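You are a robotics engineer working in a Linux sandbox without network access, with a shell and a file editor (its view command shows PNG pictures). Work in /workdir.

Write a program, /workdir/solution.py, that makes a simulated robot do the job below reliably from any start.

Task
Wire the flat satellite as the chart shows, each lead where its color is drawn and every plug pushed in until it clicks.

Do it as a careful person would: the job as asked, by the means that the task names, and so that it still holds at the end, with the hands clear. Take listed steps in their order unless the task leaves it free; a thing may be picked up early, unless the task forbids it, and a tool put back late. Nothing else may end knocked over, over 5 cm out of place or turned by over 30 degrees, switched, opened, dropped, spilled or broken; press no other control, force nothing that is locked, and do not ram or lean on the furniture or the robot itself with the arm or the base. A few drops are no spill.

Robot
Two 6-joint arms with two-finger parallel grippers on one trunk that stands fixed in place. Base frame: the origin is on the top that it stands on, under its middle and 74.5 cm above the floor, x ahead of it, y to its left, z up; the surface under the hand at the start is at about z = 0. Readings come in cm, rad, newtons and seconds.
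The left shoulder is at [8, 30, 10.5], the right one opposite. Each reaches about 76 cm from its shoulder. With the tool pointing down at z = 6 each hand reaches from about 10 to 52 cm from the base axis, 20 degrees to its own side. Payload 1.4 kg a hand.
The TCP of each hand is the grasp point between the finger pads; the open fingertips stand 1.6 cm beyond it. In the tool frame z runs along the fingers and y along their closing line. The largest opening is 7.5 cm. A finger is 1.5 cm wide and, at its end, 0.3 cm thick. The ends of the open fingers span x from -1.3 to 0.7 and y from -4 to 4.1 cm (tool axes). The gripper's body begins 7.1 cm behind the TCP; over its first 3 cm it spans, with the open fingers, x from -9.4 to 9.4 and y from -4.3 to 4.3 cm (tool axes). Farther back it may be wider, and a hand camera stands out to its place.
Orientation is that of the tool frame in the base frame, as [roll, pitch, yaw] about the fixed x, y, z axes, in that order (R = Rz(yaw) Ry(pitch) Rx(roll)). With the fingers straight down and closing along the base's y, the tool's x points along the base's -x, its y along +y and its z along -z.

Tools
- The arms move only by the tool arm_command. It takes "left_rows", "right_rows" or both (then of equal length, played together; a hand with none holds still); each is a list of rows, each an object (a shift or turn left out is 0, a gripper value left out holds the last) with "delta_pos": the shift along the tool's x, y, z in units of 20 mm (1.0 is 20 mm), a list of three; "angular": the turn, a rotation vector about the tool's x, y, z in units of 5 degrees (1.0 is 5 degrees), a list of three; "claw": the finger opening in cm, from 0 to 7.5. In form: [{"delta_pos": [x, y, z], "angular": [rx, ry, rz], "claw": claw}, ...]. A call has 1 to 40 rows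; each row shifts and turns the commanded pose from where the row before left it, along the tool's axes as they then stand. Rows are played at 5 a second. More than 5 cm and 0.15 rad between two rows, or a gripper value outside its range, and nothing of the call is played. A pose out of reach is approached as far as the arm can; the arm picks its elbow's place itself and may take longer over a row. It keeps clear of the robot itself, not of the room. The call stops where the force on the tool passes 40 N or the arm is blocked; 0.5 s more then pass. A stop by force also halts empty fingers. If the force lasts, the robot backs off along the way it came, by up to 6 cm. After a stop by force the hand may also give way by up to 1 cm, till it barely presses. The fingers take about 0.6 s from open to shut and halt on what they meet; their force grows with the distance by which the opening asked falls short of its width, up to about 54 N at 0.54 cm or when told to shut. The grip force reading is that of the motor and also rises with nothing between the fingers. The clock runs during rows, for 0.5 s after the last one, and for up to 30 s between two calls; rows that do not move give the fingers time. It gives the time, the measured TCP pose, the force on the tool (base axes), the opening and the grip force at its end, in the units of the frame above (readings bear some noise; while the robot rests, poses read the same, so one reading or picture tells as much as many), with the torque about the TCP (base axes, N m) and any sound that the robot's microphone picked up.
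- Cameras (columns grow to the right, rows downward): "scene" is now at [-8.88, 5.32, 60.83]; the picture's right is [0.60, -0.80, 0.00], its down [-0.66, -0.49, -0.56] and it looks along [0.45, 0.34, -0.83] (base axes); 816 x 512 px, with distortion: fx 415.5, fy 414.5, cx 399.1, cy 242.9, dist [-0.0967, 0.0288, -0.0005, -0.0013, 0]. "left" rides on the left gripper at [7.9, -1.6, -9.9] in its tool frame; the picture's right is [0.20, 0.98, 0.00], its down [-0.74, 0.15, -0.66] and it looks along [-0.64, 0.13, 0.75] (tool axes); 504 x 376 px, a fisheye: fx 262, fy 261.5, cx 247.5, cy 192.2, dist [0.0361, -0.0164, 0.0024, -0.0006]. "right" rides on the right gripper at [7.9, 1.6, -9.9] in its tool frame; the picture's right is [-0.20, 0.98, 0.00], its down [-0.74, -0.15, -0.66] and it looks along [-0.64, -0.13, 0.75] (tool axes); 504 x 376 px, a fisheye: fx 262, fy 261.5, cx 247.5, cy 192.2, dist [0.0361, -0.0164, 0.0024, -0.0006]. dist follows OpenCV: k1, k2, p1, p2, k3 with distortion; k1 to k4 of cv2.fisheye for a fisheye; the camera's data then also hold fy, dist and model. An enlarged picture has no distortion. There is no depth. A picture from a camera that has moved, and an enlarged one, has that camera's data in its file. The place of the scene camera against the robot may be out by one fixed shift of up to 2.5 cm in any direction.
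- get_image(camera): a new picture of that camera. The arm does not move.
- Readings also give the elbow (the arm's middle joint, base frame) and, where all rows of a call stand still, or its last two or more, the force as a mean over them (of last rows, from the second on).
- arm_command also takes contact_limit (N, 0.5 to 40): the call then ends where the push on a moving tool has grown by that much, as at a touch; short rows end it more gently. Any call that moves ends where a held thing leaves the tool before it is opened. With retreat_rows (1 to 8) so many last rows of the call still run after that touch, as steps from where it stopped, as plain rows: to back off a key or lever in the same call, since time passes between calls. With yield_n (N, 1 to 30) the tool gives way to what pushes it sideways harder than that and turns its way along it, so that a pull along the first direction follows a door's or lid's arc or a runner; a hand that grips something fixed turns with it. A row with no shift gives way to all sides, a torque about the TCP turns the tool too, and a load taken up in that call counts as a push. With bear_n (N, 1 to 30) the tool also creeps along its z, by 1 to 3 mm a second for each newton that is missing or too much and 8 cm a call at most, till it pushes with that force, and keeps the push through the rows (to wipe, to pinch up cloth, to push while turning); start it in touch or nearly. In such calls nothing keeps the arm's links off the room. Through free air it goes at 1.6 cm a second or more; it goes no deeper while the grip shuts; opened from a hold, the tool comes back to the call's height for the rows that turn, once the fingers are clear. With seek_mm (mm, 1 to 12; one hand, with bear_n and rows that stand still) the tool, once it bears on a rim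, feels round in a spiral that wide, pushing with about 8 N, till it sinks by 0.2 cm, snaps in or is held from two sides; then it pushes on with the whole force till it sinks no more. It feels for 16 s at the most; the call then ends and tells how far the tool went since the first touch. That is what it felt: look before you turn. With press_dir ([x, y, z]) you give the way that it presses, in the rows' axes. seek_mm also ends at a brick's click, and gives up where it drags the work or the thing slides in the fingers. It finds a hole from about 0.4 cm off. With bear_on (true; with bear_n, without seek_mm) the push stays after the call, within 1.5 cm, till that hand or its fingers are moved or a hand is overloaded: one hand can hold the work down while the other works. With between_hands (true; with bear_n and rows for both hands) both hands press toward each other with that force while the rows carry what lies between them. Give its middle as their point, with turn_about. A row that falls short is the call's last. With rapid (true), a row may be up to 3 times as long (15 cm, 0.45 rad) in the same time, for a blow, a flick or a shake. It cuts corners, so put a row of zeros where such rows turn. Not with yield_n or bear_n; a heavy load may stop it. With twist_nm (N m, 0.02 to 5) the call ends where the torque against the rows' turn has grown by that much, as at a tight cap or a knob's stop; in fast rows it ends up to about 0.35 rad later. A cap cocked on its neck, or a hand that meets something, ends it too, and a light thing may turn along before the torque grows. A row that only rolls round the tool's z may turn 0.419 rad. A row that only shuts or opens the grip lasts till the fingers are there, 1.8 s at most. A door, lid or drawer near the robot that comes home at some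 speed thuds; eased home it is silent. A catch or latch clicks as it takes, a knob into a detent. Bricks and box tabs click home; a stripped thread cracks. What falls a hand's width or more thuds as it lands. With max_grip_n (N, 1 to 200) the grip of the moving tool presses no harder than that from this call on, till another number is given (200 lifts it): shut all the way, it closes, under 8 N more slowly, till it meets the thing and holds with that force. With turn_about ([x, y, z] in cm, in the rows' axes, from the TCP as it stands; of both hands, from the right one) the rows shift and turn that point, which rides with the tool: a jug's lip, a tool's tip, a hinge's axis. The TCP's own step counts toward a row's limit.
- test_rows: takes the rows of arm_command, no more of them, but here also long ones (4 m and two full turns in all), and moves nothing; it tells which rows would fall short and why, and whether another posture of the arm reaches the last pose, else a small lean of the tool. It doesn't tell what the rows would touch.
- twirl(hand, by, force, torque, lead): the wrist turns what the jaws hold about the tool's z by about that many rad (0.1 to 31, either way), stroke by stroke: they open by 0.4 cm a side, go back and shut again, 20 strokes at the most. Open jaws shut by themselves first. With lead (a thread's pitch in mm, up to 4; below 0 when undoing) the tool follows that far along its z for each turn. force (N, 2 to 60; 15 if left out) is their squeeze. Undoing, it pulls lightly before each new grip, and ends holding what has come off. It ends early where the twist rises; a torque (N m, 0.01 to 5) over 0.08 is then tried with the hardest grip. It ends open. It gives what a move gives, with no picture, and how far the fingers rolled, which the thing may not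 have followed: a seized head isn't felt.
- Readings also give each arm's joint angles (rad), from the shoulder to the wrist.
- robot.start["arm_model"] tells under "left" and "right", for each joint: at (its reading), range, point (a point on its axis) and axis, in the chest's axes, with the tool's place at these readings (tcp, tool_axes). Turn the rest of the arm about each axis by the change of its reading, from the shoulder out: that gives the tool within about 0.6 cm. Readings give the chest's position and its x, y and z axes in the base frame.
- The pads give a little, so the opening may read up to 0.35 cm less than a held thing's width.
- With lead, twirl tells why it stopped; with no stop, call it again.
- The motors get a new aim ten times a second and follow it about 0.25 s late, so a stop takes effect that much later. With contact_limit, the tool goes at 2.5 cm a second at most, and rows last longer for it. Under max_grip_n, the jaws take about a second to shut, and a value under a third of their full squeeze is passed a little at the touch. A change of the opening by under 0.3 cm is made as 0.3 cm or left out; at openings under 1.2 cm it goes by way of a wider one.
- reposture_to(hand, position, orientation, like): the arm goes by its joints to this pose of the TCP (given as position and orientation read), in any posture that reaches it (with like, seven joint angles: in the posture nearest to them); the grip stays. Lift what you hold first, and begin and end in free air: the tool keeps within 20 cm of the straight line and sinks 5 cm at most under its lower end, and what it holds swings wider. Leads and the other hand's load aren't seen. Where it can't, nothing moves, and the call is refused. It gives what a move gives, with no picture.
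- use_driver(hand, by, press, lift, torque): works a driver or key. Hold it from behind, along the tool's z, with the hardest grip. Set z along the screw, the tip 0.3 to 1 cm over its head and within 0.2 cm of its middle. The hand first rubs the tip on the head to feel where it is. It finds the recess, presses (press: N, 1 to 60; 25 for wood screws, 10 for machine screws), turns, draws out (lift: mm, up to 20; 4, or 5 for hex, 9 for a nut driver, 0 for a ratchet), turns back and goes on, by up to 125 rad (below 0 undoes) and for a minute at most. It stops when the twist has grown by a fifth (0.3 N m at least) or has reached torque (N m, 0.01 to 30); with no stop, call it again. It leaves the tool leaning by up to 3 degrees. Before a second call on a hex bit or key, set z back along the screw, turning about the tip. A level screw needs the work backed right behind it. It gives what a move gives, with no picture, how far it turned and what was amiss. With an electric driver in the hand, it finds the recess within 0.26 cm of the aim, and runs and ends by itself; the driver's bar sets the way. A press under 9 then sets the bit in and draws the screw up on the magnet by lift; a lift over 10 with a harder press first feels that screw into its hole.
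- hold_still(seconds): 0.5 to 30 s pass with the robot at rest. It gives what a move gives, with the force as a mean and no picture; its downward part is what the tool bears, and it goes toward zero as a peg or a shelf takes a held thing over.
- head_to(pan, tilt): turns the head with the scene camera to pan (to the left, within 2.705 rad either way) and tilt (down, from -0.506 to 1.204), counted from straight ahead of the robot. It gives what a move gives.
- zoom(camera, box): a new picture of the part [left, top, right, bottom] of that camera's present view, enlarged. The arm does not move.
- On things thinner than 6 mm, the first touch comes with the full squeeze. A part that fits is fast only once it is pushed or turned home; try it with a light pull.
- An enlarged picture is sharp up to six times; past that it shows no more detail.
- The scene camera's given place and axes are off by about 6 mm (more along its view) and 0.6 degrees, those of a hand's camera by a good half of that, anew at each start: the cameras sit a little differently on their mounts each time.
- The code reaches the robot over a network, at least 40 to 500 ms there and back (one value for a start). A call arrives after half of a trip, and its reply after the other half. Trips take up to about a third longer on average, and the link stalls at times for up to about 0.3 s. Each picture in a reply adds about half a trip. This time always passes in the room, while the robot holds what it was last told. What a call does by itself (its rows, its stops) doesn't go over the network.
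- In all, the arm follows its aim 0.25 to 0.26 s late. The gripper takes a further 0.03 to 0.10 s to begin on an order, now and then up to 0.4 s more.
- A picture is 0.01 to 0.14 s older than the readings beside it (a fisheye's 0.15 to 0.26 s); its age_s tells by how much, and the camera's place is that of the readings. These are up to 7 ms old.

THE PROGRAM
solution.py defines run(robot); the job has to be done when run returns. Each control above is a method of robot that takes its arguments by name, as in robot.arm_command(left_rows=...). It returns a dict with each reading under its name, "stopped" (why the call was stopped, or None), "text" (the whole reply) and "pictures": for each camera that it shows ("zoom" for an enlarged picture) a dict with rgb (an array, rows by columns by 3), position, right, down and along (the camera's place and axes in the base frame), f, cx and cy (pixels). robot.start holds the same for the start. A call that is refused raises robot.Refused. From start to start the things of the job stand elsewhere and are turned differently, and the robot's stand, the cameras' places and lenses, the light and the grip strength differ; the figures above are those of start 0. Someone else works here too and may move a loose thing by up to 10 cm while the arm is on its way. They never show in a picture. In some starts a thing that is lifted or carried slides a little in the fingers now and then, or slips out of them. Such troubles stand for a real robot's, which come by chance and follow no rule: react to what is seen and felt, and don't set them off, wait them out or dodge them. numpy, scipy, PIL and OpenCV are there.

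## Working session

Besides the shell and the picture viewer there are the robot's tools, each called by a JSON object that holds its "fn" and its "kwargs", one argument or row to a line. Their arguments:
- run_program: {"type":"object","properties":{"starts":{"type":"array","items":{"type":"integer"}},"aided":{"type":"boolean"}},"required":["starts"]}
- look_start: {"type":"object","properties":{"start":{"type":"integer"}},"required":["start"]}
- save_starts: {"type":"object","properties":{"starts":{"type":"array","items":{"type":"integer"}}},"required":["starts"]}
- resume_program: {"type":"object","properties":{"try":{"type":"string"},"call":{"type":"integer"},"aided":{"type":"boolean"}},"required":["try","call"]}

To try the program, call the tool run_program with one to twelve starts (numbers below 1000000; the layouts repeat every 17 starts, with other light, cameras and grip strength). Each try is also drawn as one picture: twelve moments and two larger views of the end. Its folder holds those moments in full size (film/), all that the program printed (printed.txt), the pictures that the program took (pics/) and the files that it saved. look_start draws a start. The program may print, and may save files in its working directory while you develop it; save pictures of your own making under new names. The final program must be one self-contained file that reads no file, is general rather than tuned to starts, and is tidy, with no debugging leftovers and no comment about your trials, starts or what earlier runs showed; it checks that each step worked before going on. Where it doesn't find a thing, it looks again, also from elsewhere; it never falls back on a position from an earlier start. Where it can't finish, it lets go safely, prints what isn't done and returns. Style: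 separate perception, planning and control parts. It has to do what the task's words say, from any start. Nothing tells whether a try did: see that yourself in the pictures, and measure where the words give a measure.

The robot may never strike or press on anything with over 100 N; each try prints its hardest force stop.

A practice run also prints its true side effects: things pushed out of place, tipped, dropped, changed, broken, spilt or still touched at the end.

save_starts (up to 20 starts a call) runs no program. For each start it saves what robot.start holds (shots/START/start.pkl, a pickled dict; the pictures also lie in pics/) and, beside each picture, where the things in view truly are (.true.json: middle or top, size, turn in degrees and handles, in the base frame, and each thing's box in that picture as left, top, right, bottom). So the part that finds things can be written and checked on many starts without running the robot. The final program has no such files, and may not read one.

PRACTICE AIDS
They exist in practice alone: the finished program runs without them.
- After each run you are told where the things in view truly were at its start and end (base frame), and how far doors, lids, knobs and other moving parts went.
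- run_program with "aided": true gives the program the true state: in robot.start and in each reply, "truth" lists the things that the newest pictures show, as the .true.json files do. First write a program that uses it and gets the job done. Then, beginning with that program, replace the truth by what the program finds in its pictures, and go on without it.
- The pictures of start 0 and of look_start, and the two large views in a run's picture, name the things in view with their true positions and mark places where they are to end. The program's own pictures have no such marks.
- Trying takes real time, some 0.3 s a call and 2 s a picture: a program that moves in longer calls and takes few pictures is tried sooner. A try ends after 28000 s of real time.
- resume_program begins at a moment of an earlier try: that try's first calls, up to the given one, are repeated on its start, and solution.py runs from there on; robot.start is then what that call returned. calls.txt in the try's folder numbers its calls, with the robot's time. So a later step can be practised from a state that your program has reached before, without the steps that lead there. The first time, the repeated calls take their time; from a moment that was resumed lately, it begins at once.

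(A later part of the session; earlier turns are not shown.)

{"fn": "run_program", "kwargs": {
  "starts": [224,225,226,227,228,229,230,231,232,233,234,235]
}}

```text
start 224: the program ran to its end; ended at 904 s after 514 calls; force stops 0; side effects: none; picture: runs/033_start224/film.png
truly, at the start (base frame, cm): red lead middle [34.3, 41.9, 0.3]; red plug middle [25.8, 46.3, 0.8], turned -115.0 degrees; red plug middle [24.0, 42.5, 0.8], turned -115.0 degrees; orange lead middle [45.6, 52.4, 0.3]; orange plug middle [35.7, 54.8, 0.8], turned -92.0 degrees; orange plug middle [35.6, 50.6, 0.8], turned -92.0 degrees; yellow lead middle [37.0, 68.8, 0.3]; yellow plug middle [27.2, 66.1, 0.8], turned -63.0 degrees; yellow plug middle [29.1, 62.4, 0.8], turned -63.0 degrees; blue lead middle [28.9, -8.0, 0.3]; blue plug middle [19.6, -11.9, 0.8], turned -56.0 degrees; blue plug middle [22.0, -15.3, 0.8], turned -56.0 degrees; green lead middle [45.4, -6.8, 0.3]; green plug middle [36.4, -6.1, 0.8], turned -90.0 degrees; green plug middle [36.4, -10.3, 0.8], turned -89.0 degrees; heater collar middle [35.5, 103.0, 1.4], turned -90.0 degrees
truly, at the end (base frame, cm): red lead middle [40.4, 38.3, 12.1]; red plug middle [33.4, 33.5, 4.9], turned -74.0 degrees; red plug middle [45.0, 35.0, 4.9], turned -101.0 degrees; orange lead middle [42.6, 26.6, 7.6]; orange plug middle [45.0, 30.0, 4.9], turned 158.0 degrees; orange plug middle [33.4, 24.5, 4.9], turned -84.0 degrees; yellow lead middle [50.2, 21.1, 9.5]; yellow plug middle [45.0, 15.3, 4.9], turned -123.0 degrees; yellow plug middle [45.0, 25.0, 4.9], turned -83.0 degrees; blue lead middle [41.2, 16.0, 11.6]; blue plug middle [33.4, 19.5, 4.9], turned -163.0 degrees; blue plug middle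 [45.0, 9.7, 4.9], turned -111.0 degrees; green lead middle [37.8, 11.7, 9.7]; green plug middle [33.4, 6.0, 4.9], turned -105.0 degrees; green plug middle [33.4, 14.5, 4.9], turned -67.0 degrees
The yellow plug clicked into POWER B.
The yellow plug clicked into RADIO POWER.
The blue plug clicked into RADIO LINK.
The blue plug clicked into COMPUTER LINK.
The green plug clicked into SENSOR OUT.
The green plug clicked into COMPUTER SUN.
The orange plug clicked into COMPUTER POWER.
With the orange lead: the plug does not turn upright in this grip.
The orange plug clicked into POWER A.
The red plug clicked into POWER BAT.
The red plug clicked into BATTERY OUT.
All leads are plugged in.

start 225: the program ran to its end; ended at 852 s after 505 calls; force stops 0; side effects: none; picture: runs/033_start225/film.png
truly, at the start (base frame, cm): red lead middle [31.8, 51.3, 0.3]; red plug middle [21.9, 49.1, 0.8], turned -64.0 degrees; red plug middle [23.9, 44.7, 0.8], turned -62.0 degrees; orange lead middle [21.4, 48.0, 0.3]; orange plug middle [11.3, 47.2, 0.8], turned -73.0 degrees; orange plug middle [12.5, 43.1, 0.8], turned -73.0 degrees; yellow lead middle [17.3, 65.6, 0.3]; yellow plug middle [7.6, 68.6, 0.8], turned -95.0 degrees; yellow plug middle [7.2, 64.5, 0.8], turned -95.0 degrees; blue lead middle [13.9, -9.7, 0.3]; blue plug middle [3.8, -9.7, 0.8], turned -78.0 degrees; blue plug middle [4.7, -13.8, 0.8], turned -78.0 degrees; green lead middle [24.9, -7.5, 0.4]; green plug middle [15.2, -4.5, 0.8], turned -95.0 degrees; green plug middle [14.8, -8.7, 0.8], turned -95.0 degrees; wiring chart middle [46.3, 23.6, 13.3], turned -85.0 degrees
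truly, at the end (base frame, cm): red lead middle [25.6, 33.0, 13.1]; red plug middle [18.4, 33.5, 4.9], turned 150.0 degrees; red plug middle [30.0, 35.0, 4.9], turned -84.0 degrees; orange lead middle [24.3, 26.9, 11.3]; orange plug middle [18.4, 24.5, 4.9], turned 129.0 degrees; orange plug middle [30.0, 30.0, 4.9], turned -82.0 degrees; yellow lead middle [33.7, 18.1, 5.1]; yellow plug middle [30.0, 15.3, 4.9], turned -120.0 degrees; yellow plug middle [30.0, 25.0, 4.9], turned -71.0 degrees; blue lead middle [24.5, 10.7, 8.2]; blue plug middle [30.0, 9.7, 4.9], turned -111.0 degrees; blue plug middle [18.4, 19.5, 4.9], turned -52.0 degrees; green lead middle [23.7, 9.8, 10.3]; green plug middle [18.4, 6.0, 4.9], turned -124.0 degrees; green plug middle [18.4, 14.5, 4.9], turned -70.0 degrees
The yellow plug clicked into POWER B.
The yellow plug clicked into RADIO POWER.
With the blue lead: the left arm stopped in row 18 (left hand): the arm was blocked (arm near the robot's body); the commanded pose is now the measured one.
With the blue lead: the left arm fell short.
The blue plug clicked into RADIO LINK.
The blue plug clicked into COMPUTER LINK.
The green plug clicked into SENSOR OUT.
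The green plug clicked into COMPUTER SUN.
The orange plug clicked into POWER A.
With the orange lead: the plug does not turn upright in this grip.
While setting the plug down: the left arm stopped in row 4 (left hand): the held thing left the tool; the commanded pose is now the measured one.
The orange plug clicked into COMPUTER POWER.
The red plug clicked into POWER BAT.
The red plug clicked into BATTERY OUT.
All leads are plugged in.

start 226: the program ran to its end; ended at 995 s after 537 calls; force stops 0; side effects: none; picture: runs/033_start226/film.png
truly, at the start (base frame, cm): red lead middle [23.2, 36.9, 0.7]; red plug middle [17.6, 37.4, 0.8], turned -130.0 degrees; red plug middle [14.9, 34.2, 0.8], turned -130.0 degrees; orange lead middle [44.3, 54.7, 0.3]; orange plug middle [34.2, 54.8, 0.8], turned -78.0 degrees; orange plug middle [35.1, 50.7, 0.8], turned -78.0 degrees; yellow lead middle [35.8, 72.9, 0.3]; yellow plug middle [26.5, 68.8, 0.8], turned -54.0 degrees; yellow plug middle [29.0, 65.4, 0.8], turned -54.0 degrees; blue lead middle [45.5, -18.0, 0.3]; blue plug middle [36.0, -14.6, 0.8], turned -97.0 degrees; blue plug middle [35.5, -18.8, 0.8], turned -97.0 degrees; green lead middle [35.1, -10.1, 0.3]; green plug middle [27.2, -4.0, 0.8], turned -120.0 degrees; green plug middle [25.1, -7.6, 0.8], turned -120.0 degrees
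truly, at the end (base frame, cm): red lead middle [36.1, 35.4, 7.5]; red plug middle [44.9, 35.1, 5.0], turned -77.0 degrees; red plug middle [33.4, 33.5, 4.9], turned -128.0 degrees; orange lead middle [44.1, 26.0, 8.5]; orange plug middle [45.0, 30.0, 4.9], turned -108.0 degrees; orange plug middle [33.4, 24.5, 4.9], turned -82.0 degrees; yellow lead middle [48.6, 17.7, 5.3]; yellow plug middle [45.0, 15.3, 4.9], turned -138.0 degrees; yellow plug middle [45.0, 25.0, 4.9], turned -83.0 degrees; blue lead middle [39.0, 11.0, 7.2]; blue plug middle [33.4, 19.5, 4.9], turned 175.0 degrees; blue plug middle [45.0, 9.7, 4.9], turned -85.0 degrees; green lead middle [38.6, 9.9, 10.4]; green plug middle [33.4, 6.0, 4.9], turned -105.0 degrees; green plug middle [33.4, 14.5, 4.9], turned -46.0 degrees
The yellow plug clicked into POWER B.
The yellow plug clicked into RADIO POWER.
With the blue lead: the plug does not turn upright in this grip.
The blue plug clicked into RADIO LINK.
The blue plug clicked into COMPUTER LINK.
The green plug clicked into SENSOR OUT.
The green plug clicked into COMPUTER SUN.
The orange plug clicked into COMPUTER POWER.
The orange plug clicked into POWER A.
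The red plug clicked into POWER BAT.
The red plug clicked into BATTERY OUT.
All leads are plugged in.

start 227: the program ran to its end; ended at 853 s after 476 calls; force stops 0; side effects: none; picture: runs/033_start227/film.png
truly, at the start (base frame, cm): red lead middle [28.6, 42.9, 0.3]; red plug middle [19.5, 47.0, 0.8], turned -106.0 degrees; red plug middle [18.4, 43.0, 0.8], turned -106.0 degrees; orange lead middle [18.3, 51.8, 0.3]; orange plug middle [8.6, 48.8, 0.8], turned -61.0 degrees; orange plug middle [10.7, 45.1, 0.8], turned -61.0 degrees; yellow lead middle [38.7, 73.6, 0.3]; yellow plug middle [29.2, 70.3, 0.8], turned -59.0 degrees; yellow plug middle [31.4, 66.7, 0.8], turned -59.0 degrees; blue lead middle [20.6, -15.9, 0.3]; blue plug middle [11.3, -12.2, 0.8], turned -100.0 degrees; blue plug middle [10.5, -16.3, 0.8], turned -100.0 degrees; green lead middle [32.2, -1.9, 0.3]; green plug middle [21.9, -3.3, 0.8], turned -53.0 degrees; green plug middle [24.4, -6.7, 0.8], turned -53.0 degrees; wiring chart middle [51.7, 21.5, 13.3], turned -88.0 degrees
truly, at the end (base frame, cm): red lead middle [30.4, 31.1, 12.8]; red plug middle [23.4, 33.5, 4.9], turned -114.0 degrees; red plug middle [35.0, 35.0, 4.9], turned -97.0 degrees; orange lead middle [32.0, 24.6, 12.6]; orange plug middle [23.4, 24.5, 4.9], turned -73.0 degrees; orange plug middle [35.1, 30.0, 4.9], turned 71.0 degrees; yellow lead middle [37.9, 16.9, 6.5]; yellow plug middle [35.0, 25.0, 4.9], turned -83.0 degrees; yellow plug middle [35.0, 15.3, 4.9], turned 42.0 degrees; blue lead middle [29.5, 11.5, 6.4]; blue plug middle [35.0, 9.7, 4.9], turned -107.0 degrees; blue plug middle [23.4, 19.5, 4.9], turned -35.0 degrees; green lead middle [28.7,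 9.4, 7.8]; green plug middle [23.4, 14.5, 4.9], turned -118.0 degrees; green plug middle [23.4, 6.0, 4.9], turned -114.0 degrees
The yellow plug clicked into POWER B.
The yellow plug clicked into RADIO POWER.
The blue plug clicked into RADIO LINK.
With the blue lead: the plug does not turn upright in this grip.
With the blue lead: the plug does not turn upright in this grip.
With the blue lead: the plug does not turn upright in this grip.
The blue plug clicked into COMPUTER LINK.
The green plug clicked into SENSOR OUT.
The green plug clicked into COMPUTER SUN.
The orange plug clicked into COMPUTER POWER.
The orange plug clicked into POWER A.
The red plug clicked into POWER BAT.
The red plug clicked into BATTERY OUT.
All leads are plugged in.

start 228: the program ran to its end; ended at 849 s after 510 calls; force stops 0; side effects: none; picture: runs/033_start228/film.png
truly, at the start (base frame, cm): red lead middle [34.4, 48.2, 0.3]; red plug middle [24.3, 47.3, 0.8], turned -72.0 degrees; red plug middle [25.6, 43.4, 0.8], turned -73.0 degrees; orange lead middle [19.8, 48.0, 0.3]; orange plug middle [10.8, 52.7, 0.8], turned -105.0 degrees; orange plug middle [9.7, 48.7, 0.8], turned -105.0 degrees; yellow lead middle [15.7, 64.3, 0.3]; yellow plug middle [5.6, 62.9, 0.8], turned -70.0 degrees; yellow plug middle [7.1, 59.0, 0.8], turned -70.0 degrees; blue lead middle [21.0, -6.0, 0.3]; blue plug middle [11.0, -4.6, 0.8], turned -86.0 degrees; blue plug middle [11.3, -8.8, 0.8], turned -86.0 degrees; green lead middle [15.5, 3.4, 0.5]; green plug middle [7.2, 8.9, 0.8], turned -80.0 degrees; green plug middle [7.9, 4.8, 0.8], turned -80.0 degrees; wiring chart middle [52.6, 19.9, 13.3], turned -88.0 degrees
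truly, at the end (base frame, cm): red lead middle [30.7, 38.9, 6.8]; red plug middle [23.4, 33.5, 4.9], turned -30.0 degrees; red plug middle [35.0, 35.0, 4.9], turned -79.0 degrees; orange lead middle [33.0, 23.0, 8.6]; orange plug middle [35.0, 30.0, 4.9], turned -129.0 degrees; orange plug middle [23.4, 24.5, 4.9], turned -68.0 degrees; yellow lead middle [36.2, 15.6, 7.2]; yellow plug middle [35.0, 15.3, 4.9], turned -165.0 degrees; yellow plug middle [35.0, 25.0, 4.9], turned -84.0 degrees; blue lead middle [29.4, 10.5, 6.7]; blue plug middle [35.0, 9.7, 4.9], turned -107.0 degrees; blue plug middle [23.4, 19.5, 4.9], turned -63.0 degrees; green lead middle [28.5, 11.2, 9.3]; green plug middle [23.4, 6.0, 4.9], turned -114.0 degrees; green plug middle [23.4, 14.5, 4.9], turned -95.0 degrees
The yellow plug clicked into POWER B.
The yellow plug clicked into RADIO POWER.
The blue plug clicked into RADIO LINK.
With the blue lead: the fingers missed the plug.
With the blue lead: the plug does not turn upright in this grip.
The blue plug clicked into COMPUTER LINK.
The green plug clicked into SENSOR OUT.
The green plug clicked into COMPUTER SUN.
The orange plug clicked into COMPUTER POWER.
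The orange plug clicked into POWER A.
The red plug clicked into POWER BAT.
The red plug clicked into BATTERY OUT.
All leads are plugged in.

start 229: the program ran to its end; ended at 1038 s after 545 calls; force stops 0; side effects: none; picture: runs/033_start229/film.png
truly, at the start (base frame, cm): red lead middle [37.7, 44.2, 0.3]; red plug middle [28.3, 47.9, 0.8], turned -99.0 degrees; red plug middle [27.6, 43.7, 0.8], turned -99.0 degrees; orange lead middle [49.1, 52.0, 0.3]; orange plug middle [41.8, 59.0, 0.8], turned -121.0 degrees; orange plug middle [39.6, 55.4, 0.8], turned -121.0 degrees; yellow lead middle [31.3, 58.6, 0.3]; yellow plug middle [21.7, 61.8, 0.8], turned -96.0 degrees; yellow plug middle [21.2, 57.6, 0.8], turned -96.0 degrees; blue lead middle [49.8, -13.7, 0.3]; blue plug middle [39.8, -12.6, 0.8], turned -84.0 degrees; blue plug middle [40.2, -16.8, 0.8], turned -84.0 degrees; green lead middle [27.4, -2.9, 0.3]; green plug middle [17.6, 0.0, 0.8], turned -94.0 degrees; green plug middle [17.3, -4.2, 0.8], turned -94.0 degrees; heater collar middle [35.5, 103.0, 1.4], turned -90.0 degrees
truly, at the end (base frame, cm): red lead middle [41.5, 39.0, 9.6]; red plug middle [33.4, 33.5, 4.9], turned -119.0 degrees; red plug middle [45.0, 35.0, 4.9], turned -79.0 degrees; orange lead middle [44.2, 26.1, 9.4]; orange plug middle [45.0, 30.0, 4.9], turned -130.0 degrees; orange plug middle [33.4, 24.5, 4.9], turned -78.0 degrees; yellow lead middle [47.9, 17.1, 5.6]; yellow plug middle [45.0, 15.3, 4.9], turned -153.0 degrees; yellow plug middle [45.0, 25.0, 4.9], turned -83.0 degrees; blue lead middle [40.9, 12.1, 6.3]; blue plug middle [45.0, 9.7, 4.9], turned -78.0 degrees; blue plug middle [33.3, 19.5, 4.9], turned -5.0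 degrees; green lead middle [37.7, 10.1, 12.0]; green plug middle [33.4, 6.0, 4.9], turned -126.0 degrees; green plug middle [33.4, 14.5, 4.9], turned -45.0 degrees
The yellow plug clicked into POWER B.
The yellow plug clicked into RADIO POWER.
With the blue lead: the plug does not turn upright in this grip.
The blue plug clicked into RADIO LINK.
With the blue lead: the blue plug is not where it was seen.
With the blue lead: the fingers did not get down to the plug.
The blue plug clicked into RADIO LINK.
The blue plug clicked into COMPUTER LINK.
The green plug clicked into SENSOR OUT.
The green plug clicked into COMPUTER SUN.
The orange plug clicked into COMPUTER POWER.
The orange plug clicked into POWER A.
The red plug clicked into POWER BAT.
The red plug clicked into BATTERY OUT.
All leads are plugged in.

start 230: the program ran to its end; ended at 928 s after 533 calls; force stops 0; side effects: none; picture: runs/033_start230/film.png
truly, at the start (base frame, cm): red lead middle [32.6, 49.6, 0.5]; red plug middle [22.5, 48.8, 0.8], turned -74.0 degrees; red plug middle [23.7, 44.7, 0.7], turned -73.0 degrees; orange lead middle [23.8, 50.0, 0.3]; orange plug middle [13.7, 51.3, 0.8], turned -85.0 degrees; orange plug middle [14.1, 47.1, 0.8], turned -85.0 degrees; yellow lead middle [23.3, 59.6, 0.3]; yellow plug middle [13.2, 59.7, 0.8], turned -79.0 degrees; yellow plug middle [14.1, 55.6, 0.8], turned -79.0 degrees; blue lead middle [31.6, -23.0, 0.3]; blue plug middle [23.1, -17.5, 0.8], turned -111.0 degrees; blue plug middle [21.6, -21.4, 0.8], turned -111.0 degrees; green lead middle [19.4, -0.6, 0.3]; green plug middle [9.1, -0.1, 0.8], turned -55.0 degrees; green plug middle [11.5, -3.5, 0.8], turned -55.0 degrees; wiring chart middle [50.5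, 20.2, 13.3], turned -90.0 degrees
truly, at the end (base frame, cm): red lead middle [30.7, 38.1, 10.5]; red plug middle [23.3, 33.5, 4.9], turned -180.0 degrees; red plug middle [35.0, 35.0, 4.9], turned -74.0 degrees; orange lead middle [32.3, 22.6, 8.9]; orange plug middle [35.0, 30.0, 4.9], turned -153.0 degrees; orange plug middle [23.4, 24.5, 4.9], turned -68.0 degrees; yellow lead middle [37.4, 16.1, 7.2]; yellow plug middle [35.0, 25.0, 4.9], turned -83.0 degrees; yellow plug middle [35.0, 15.3, 4.9], turned 88.0 degrees; blue lead middle [32.3, 17.4, 10.7]; blue plug middle [35.0, 9.7, 4.9], turned -84.0 degrees; blue plug middle [23.4, 19.5, 4.9], turned -35.0 degrees; green lead middle [28.3, 9.2, 8.7]; green plug middle [23.4, 14.5, 4.9], turned -136.0 degrees; green plug middle [23.4, 6.0, 4.9], turned -136.0 degrees
The yellow plug clicked into POWER B.
With the yellow lead: the plug does not turn upright in this grip.
The yellow plug clicked into RADIO POWER.
The blue plug clicked into RADIO LINK.
The blue plug clicked into COMPUTER LINK.
The green plug clicked into SENSOR OUT.
With the green lead: the fingers missed the plug.
The green plug clicked into COMPUTER SUN.
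The orange plug clicked into COMPUTER POWER.
With the orange lead: the left arm stopped in row 1 (left hand): the held thing left the tool; the commanded pose is now the measured one.
The orange plug clicked into POWER A.
The red plug clicked into POWER BAT.
The red plug clicked into BATTERY OUT.
All leads are plugged in.

start 231: the program ran to its end; ended at 1296 s after 706 calls; force stops 0; side effects: none; picture: runs/033_start231/film.png
truly, at the start (base frame, cm): red lead middle [24.6, 39.5, 0.3]; orange lead middle [26.0, 54.5, 0.3]; orange plug middle [15.9, 55.3, 0.8], turned -83.0 degrees; orange plug middle [16.5, 51.1, 0.8], turned -83.0 degrees; yellow lead middle [40.9, 67.2, 0.3]; yellow plug middle [31.6, 71.1, 0.8], turned -100.0 degrees; yellow plug middle [30.8, 67.0, 0.8], turned -100.0 degrees; blue lead middle [48.2, -21.1, 0.3]; blue plug middle [40.5, -14.6, 0.8], turned -118.0 degrees; blue plug middle [38.5, -18.3, 0.8], turned -118.0 degrees; green lead middle [31.7, -7.2, 0.3]; green plug middle [24.0, -0.7, 0.8], turned -118.0 degrees; green plug middle [22.0, -4.4, 0.8], turned -118.0 degrees; wiring chart middle [61.5, 19.7, 13.3], turned -94.0 degrees
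truly, at the end (base frame, cm): red lead middle [41.0, 38.4, 6.8]; red plug middle [45.0, 35.0, 4.9], turned -84.0 degrees; red plug middle [33.4, 33.5, 4.9], turned -96.0 degrees; orange lead middle [39.7, 29.9, 5.7]; orange plug middle [45.0, 30.0, 4.9], turned -104.0 degrees; orange plug middle [33.4, 24.5, 4.9], turned 8.0 degrees; yellow lead middle [49.3, 18.2, 7.3]; yellow plug middle [45.0, 15.3, 4.9], turned 178.0 degrees; yellow plug middle [45.0, 25.0, 4.9], turned -82.0 degrees; blue lead middle [39.2, 11.5, 6.4]; blue plug middle [45.0, 9.7, 4.9], turned 26.0 degrees; blue plug middle [33.4, 19.5, 4.9], turned -71.0 degrees; green lead middle [37.9, 10.1, 11.9]; green plug middle [33.4, 6.0, 4.9], turned -126.0 degrees; green plug middle [33.4, 14.5, 4.9], turned -40.0 degrees
The yellow plug clicked into POWER B.
With the yellow lead: the left arm stopped in row 4 (left hand): the held thing left the tool; the commanded pose is now the measured one.
The yellow plug clicked into RADIO POWER.
With the blue lead: the left arm stopped in row 6 (left hand): the arm was blocked; the commanded pose is now the measured one.
The blue plug clicked into RADIO LINK.
The blue plug clicked into COMPUTER LINK.
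The green plug clicked into SENSOR OUT.
The green plug clicked into COMPUTER SUN.
The orange plug clicked into COMPUTER POWER.
With the orange lead: the orange plug is not where it was seen.
With the orange lead: the orange plug is not where it was seen.
The orange plug clicked into POWER A.
The orange plug clicked into COMPUTER POWER.
The red plug clicked into POWER BAT.
With the red lead: the plug does not turn upright in this grip.
The red plug clicked into BATTERY OUT.
All leads are plugged in.

start 232: the program ran to its end; ended at 1160 s after 558 calls; force stops 0; side effects: none; picture: runs/033_start232/film.png
truly, at the start (base frame, cm): red lead middle [25.5, 38.9, 0.7]; red plug middle [17.5, 40.2, 0.8], turned -116.0 degrees; red plug middle [15.6, 36.4, 0.8], turned -116.0 degrees; orange lead middle [44.9, 52.1, 0.3]; orange plug middle [37.1, 58.6, 0.8], turned -118.0 degrees; orange plug middle [35.2, 54.9, 0.8], turned -118.0 degrees; yellow lead middle [33.7, 61.7, 0.3]; yellow plug middle [24.9, 64.5, 0.8], turned -112.0 degrees; yellow plug middle [23.4, 60.6, 0.8], turned -112.0 degrees; blue lead middle [19.9, -16.4, 0.3]; blue plug middle [12.0, -10.1, 0.8], turned -117.0 degrees; blue plug middle [10.1, -13.8, 0.8], turned -117.0 degrees; green lead middle [28.5, -3.0, 0.3]; green plug middle [18.3, -4.6, 0.8], turned -63.0 degrees; green plug middle [20.2, -8.4, 0.8], turned -63.0 degrees; heater collar middle [30.5, 103.0, 1.4], turned -90.0 degrees
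truly, at the end (base frame, cm): red lead middle [33.6, 38.3, 9.7]; red plug middle [28.4, 33.4, 4.9], turned -150.0 degrees; red plug middle [40.0, 35.0, 4.9], turned -97.0 degrees; orange lead middle [37.7, 22.7, 9.4]; orange plug middle [40.0, 30.0, 4.9], turned -123.0 degrees; orange plug middle [28.4, 24.5, 4.9], turned -105.0 degrees; yellow lead middle [44.7, 19.7, 6.7]; yellow plug middle [40.0, 25.0, 4.9], turned -83.0 degrees; yellow plug middle [40.0, 15.3, 4.9], turned -46.0 degrees; blue lead middle [34.2, 11.2, 5.5]; blue plug middle [40.0, 9.7, 4.9], turned -106.0 degrees; blue plug middle [28.4, 19.5, 4.9], turned -23.0 degrees; green lead middle [33.4, 9.8, 7.3]; green plug middle [28.4, 14.5, 4.9], turned -135.0 degrees; green plug middle [28.4, 6.0, 4.9], turned -110.0 degrees
The yellow plug clicked into POWER B.
The yellow plug clicked into RADIO POWER.
The blue plug clicked into RADIO LINK.
With the blue lead: the left arm fell short.
With the blue lead: the blue plug is not where it was seen.
With the blue lead: the blue plug is not where it was seen.
The blue plug clicked into RADIO LINK.
The blue plug clicked into COMPUTER LINK.
The green plug clicked into SENSOR OUT.
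The green plug clicked into COMPUTER SUN.
The orange plug clicked into COMPUTER POWER.
The orange plug clicked into POWER A.
The red plug clicked into POWER BAT.
The red plug clicked into BATTERY OUT.
All leads are plugged in.

start 233: the program ran to its end; ended at 774 s after 483 calls; force stops 0; side effects: none; picture: runs/033_start233/film.png
truly, at the start (base frame, cm): red lead middle [40.4, 44.7, 0.3]; red plug middle [30.9, 48.0, 0.8], turned -97.0 degrees; red plug middle [30.3, 43.9, 0.8], turned -97.0 degrees; orange lead middle [22.7, 55.6, 0.3]; orange plug middle [13.0, 58.5, 0.8], turned -95.0 degrees; orange plug middle [12.7, 54.3, 0.8], turned -95.0 degrees; yellow lead middle [33.6, 68.2, 0.3]; yellow plug middle [23.5, 67.5, 0.8], turned -74.0 degrees; yellow plug middle [24.7, 63.4, 0.8], turned -74.0 degrees; blue lead middle [20.7, -10.6, 0.3]; blue plug middle [12.5, -4.7, 0.8], turned -113.0 degrees; blue plug middle [10.8, -8.6, 0.8], turned -114.0 degrees; green lead middle [29.2, -8.1, 0.4]; green plug middle [19.8, -4.3, 0.8], turned -100.0 degrees; green plug middle [19.1, -8.5, 0.8], turned -99.0 degrees; wiring chart middle [51.7, 10.9, 13.3], turned -94.0 degrees
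truly, at the end (base frame, cm): red lead middle [29.9, 32.5, 13.2]; red plug middle [23.4, 33.5, 4.9], turned -179.0 degrees; red plug middle [35.0, 35.0, 4.9], turned -102.0 degrees; orange lead middle [34.0, 25.9, 9.2]; orange plug middle [35.0, 30.0, 4.9], turned -134.0 degrees; orange plug middle [23.4, 24.5, 4.9], turned -68.0 degrees; yellow lead middle [37.6, 16.8, 5.8]; yellow plug middle [35.0, 15.3, 4.9], turned -115.0 degrees; yellow plug middle [35.0, 25.0, 4.9], turned -83.0 degrees; blue lead middle [30.9, 12.3, 6.4]; blue plug middle [23.4, 19.5, 4.9], turned 116.0 degrees; blue plug middle [35.0, 9.7, 4.9], turned -79.0 degrees; green lead middle [27.6, 10.4, 12.2]; green plug middle [23.4, 6.0, 4.9], turned -114.0 degrees; green plug middle [23.4, 14.6, 4.9], turned -46.0 degrees
The yellow plug clicked into POWER B.
The yellow plug clicked into RADIO POWER.
The blue plug clicked into RADIO LINK.
The blue plug clicked into COMPUTER LINK.
The green plug clicked into SENSOR OUT.
The green plug clicked into COMPUTER SUN.
The orange plug clicked into COMPUTER POWER.
The orange plug clicked into POWER A.
The red plug clicked into POWER BAT.
The red plug clicked into BATTERY OUT.
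All leads are plugged in.

start 234: the program ran to its end; ended at 874 s after 517 calls; force stops 0; side effects: none; picture: runs/033_start234/film.png
truly, at the start (base frame, cm): red lead middle [24.3, 50.3, 0.4]; red plug middle [14.6, 47.7, 0.7], turned -65.0 degrees; red plug middle [16.5, 43.8, 0.7], turned -65.0 degrees; orange lead middle [26.9, 51.6, 0.5]; orange plug middle [18.0, 56.3, 0.7], turned -106.0 degrees; orange plug middle [16.6, 52.0, 0.7], turned -102.0 degrees; yellow lead middle [43.8, 63.8, 0.3]; yellow plug middle [34.3, 67.1, 0.8], turned -97.0 degrees; yellow plug middle [33.8, 63.0, 0.8], turned -97.0 degrees; blue lead middle [45.1, -11.1, 0.3]; blue plug middle [36.1, -5.9, 0.8], turned -96.0 degrees; blue plug middle [35.7, -10.1, 0.8], turned -96.0 degrees; green lead middle [25.7, -4.8, 0.3]; green plug middle [15.6, -4.0, 0.8], turned -83.0 degrees; green plug middle [16.1, -8.2, 0.8], turned -83.0 degrees; wiring chart middle [56.9, 11.1, 13.3], turned -87.0 degrees
truly, at the end (base frame, cm): red lead middle [36.1, 39.0, 10.3]; red plug middle [28.4, 33.5, 4.9], turned -122.0 degrees; red plug middle [40.0, 35.0, 4.9], turned -75.0 degrees; orange lead middle [38.3, 23.1, 8.8]; orange plug middle [40.0, 30.0, 4.9], turned -74.0 degrees; orange plug middle [28.4, 24.5, 4.9], turned -110.0 degrees; yellow lead middle [43.4, 17.8, 5.2]; yellow plug middle [40.0, 15.3, 4.9], turned 175.0 degrees; yellow plug middle [40.0, 25.0, 4.9], turned -83.0 degrees; blue lead middle [34.2, 10.3, 8.6]; blue plug middle [40.0, 9.7, 4.9], turned -101.0 degrees; blue plug middle [28.4, 19.5, 4.9], turned -51.0 degrees; green lead middle [33.3, 10.1, 10.9]; green plug middle [28.4, 6.0, 4.9], turned -109.0 degrees; green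 plug middle [28.4, 14.5, 4.9], turned -46.0 degrees
The yellow plug clicked into POWER B.
With the yellow lead: the left arm stopped in row 4 (left hand): the held thing left the tool; the commanded pose is now the measured one.
The yellow plug clicked into RADIO POWER.
The blue plug clicked into RADIO LINK.
The blue plug clicked into COMPUTER LINK.
The green plug clicked into SENSOR OUT.
The green plug clicked into COMPUTER SUN.
The orange plug clicked into COMPUTER POWER.
The orange plug clicked into POWER A.
The red plug clicked into POWER BAT.
The red plug clicked into BATTERY OUT.
All leads are plugged in.

start 235: the program ran to its end; ended at 779 s after 458 calls; force stops 0; side effects: none; picture: runs/033_start235/film.png
truly, at the start (base frame, cm): red lead middle [36.2, 45.8, 0.3]; red plug middle [26.3, 47.2, 0.8], turned -86.0 degrees; red plug middle [26.6, 43.0, 0.8], turned -86.0 degrees; orange lead middle [20.0, 44.7, 0.4]; orange plug middle [13.6, 43.7, 0.8], turned -113.0 degrees; orange plug middle [12.0, 39.8, 0.8], turned -113.0 degrees; yellow lead middle [18.4, 51.9, 0.3]; yellow plug middle [8.3, 52.5, 0.8], turned -81.0 degrees; yellow plug middle [9.0, 48.4, 0.8], turned -81.0 degrees; blue lead middle [33.4, -24.0, 0.3]; blue plug middle [24.8, -18.8, 0.8], turned -110.0 degrees; blue plug middle [23.4, -22.7, 0.8], turned -110.0 degrees; green lead middle [18.6, -1.4, 0.5]; green plug middle [11.1, 5.6, 0.8], turned -118.0 degrees; green plug middle [9.1, 1.9, 0.8], turned -118.0 degrees; heater collar middle [25.5, 103.0, 1.4], turned -90.0 degrees
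truly, at the end (base frame, cm): red lead middle [30.3, 38.4, 12.2]; red plug middle [23.3, 33.5, 4.9], turned -93.0 degrees; red plug middle [35.0, 35.0, 4.9], turned -74.0 degrees; orange lead middle [29.4, 31.2, 6.1]; orange plug middle [23.4, 24.6, 4.9], turned -92.0 degrees; orange plug middle [35.0, 30.0, 4.9], turned -106.0 degrees; yellow lead middle [37.6, 16.5, 7.0]; yellow plug middle [35.0, 25.0, 4.9], turned -82.0 degrees; yellow plug middle [35.0, 15.3, 4.9], turned 89.0 degrees; blue lead middle [29.9, 10.9, 7.0]; blue plug middle [35.0, 9.7, 4.9], turned -79.0 degrees; blue plug middle [23.4, 19.5, 4.9], turned -41.0 degrees; green lead middle [26.7, 10.4, 12.9]; green plug middle [23.4, 6.0, 4.9], turned -136.0 degrees; green plug middle [23.3, 14.5, 4.9], turned -66.0 degrees
The yellow plug clicked into POWER B.
The yellow plug clicked into RADIO POWER.
The blue plug clicked into RADIO LINK.
The blue plug clicked into COMPUTER LINK.
The green plug clicked into SENSOR OUT.
The green plug clicked into COMPUTER SUN.
The orange plug clicked into COMPUTER POWER.
With the orange lead: the plug does not turn upright in this grip.
The orange plug clicked into POWER A.
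The red plug clicked into POWER BAT.
The red plug clicked into BATTERY OUT.
All leads are plugged in.
```

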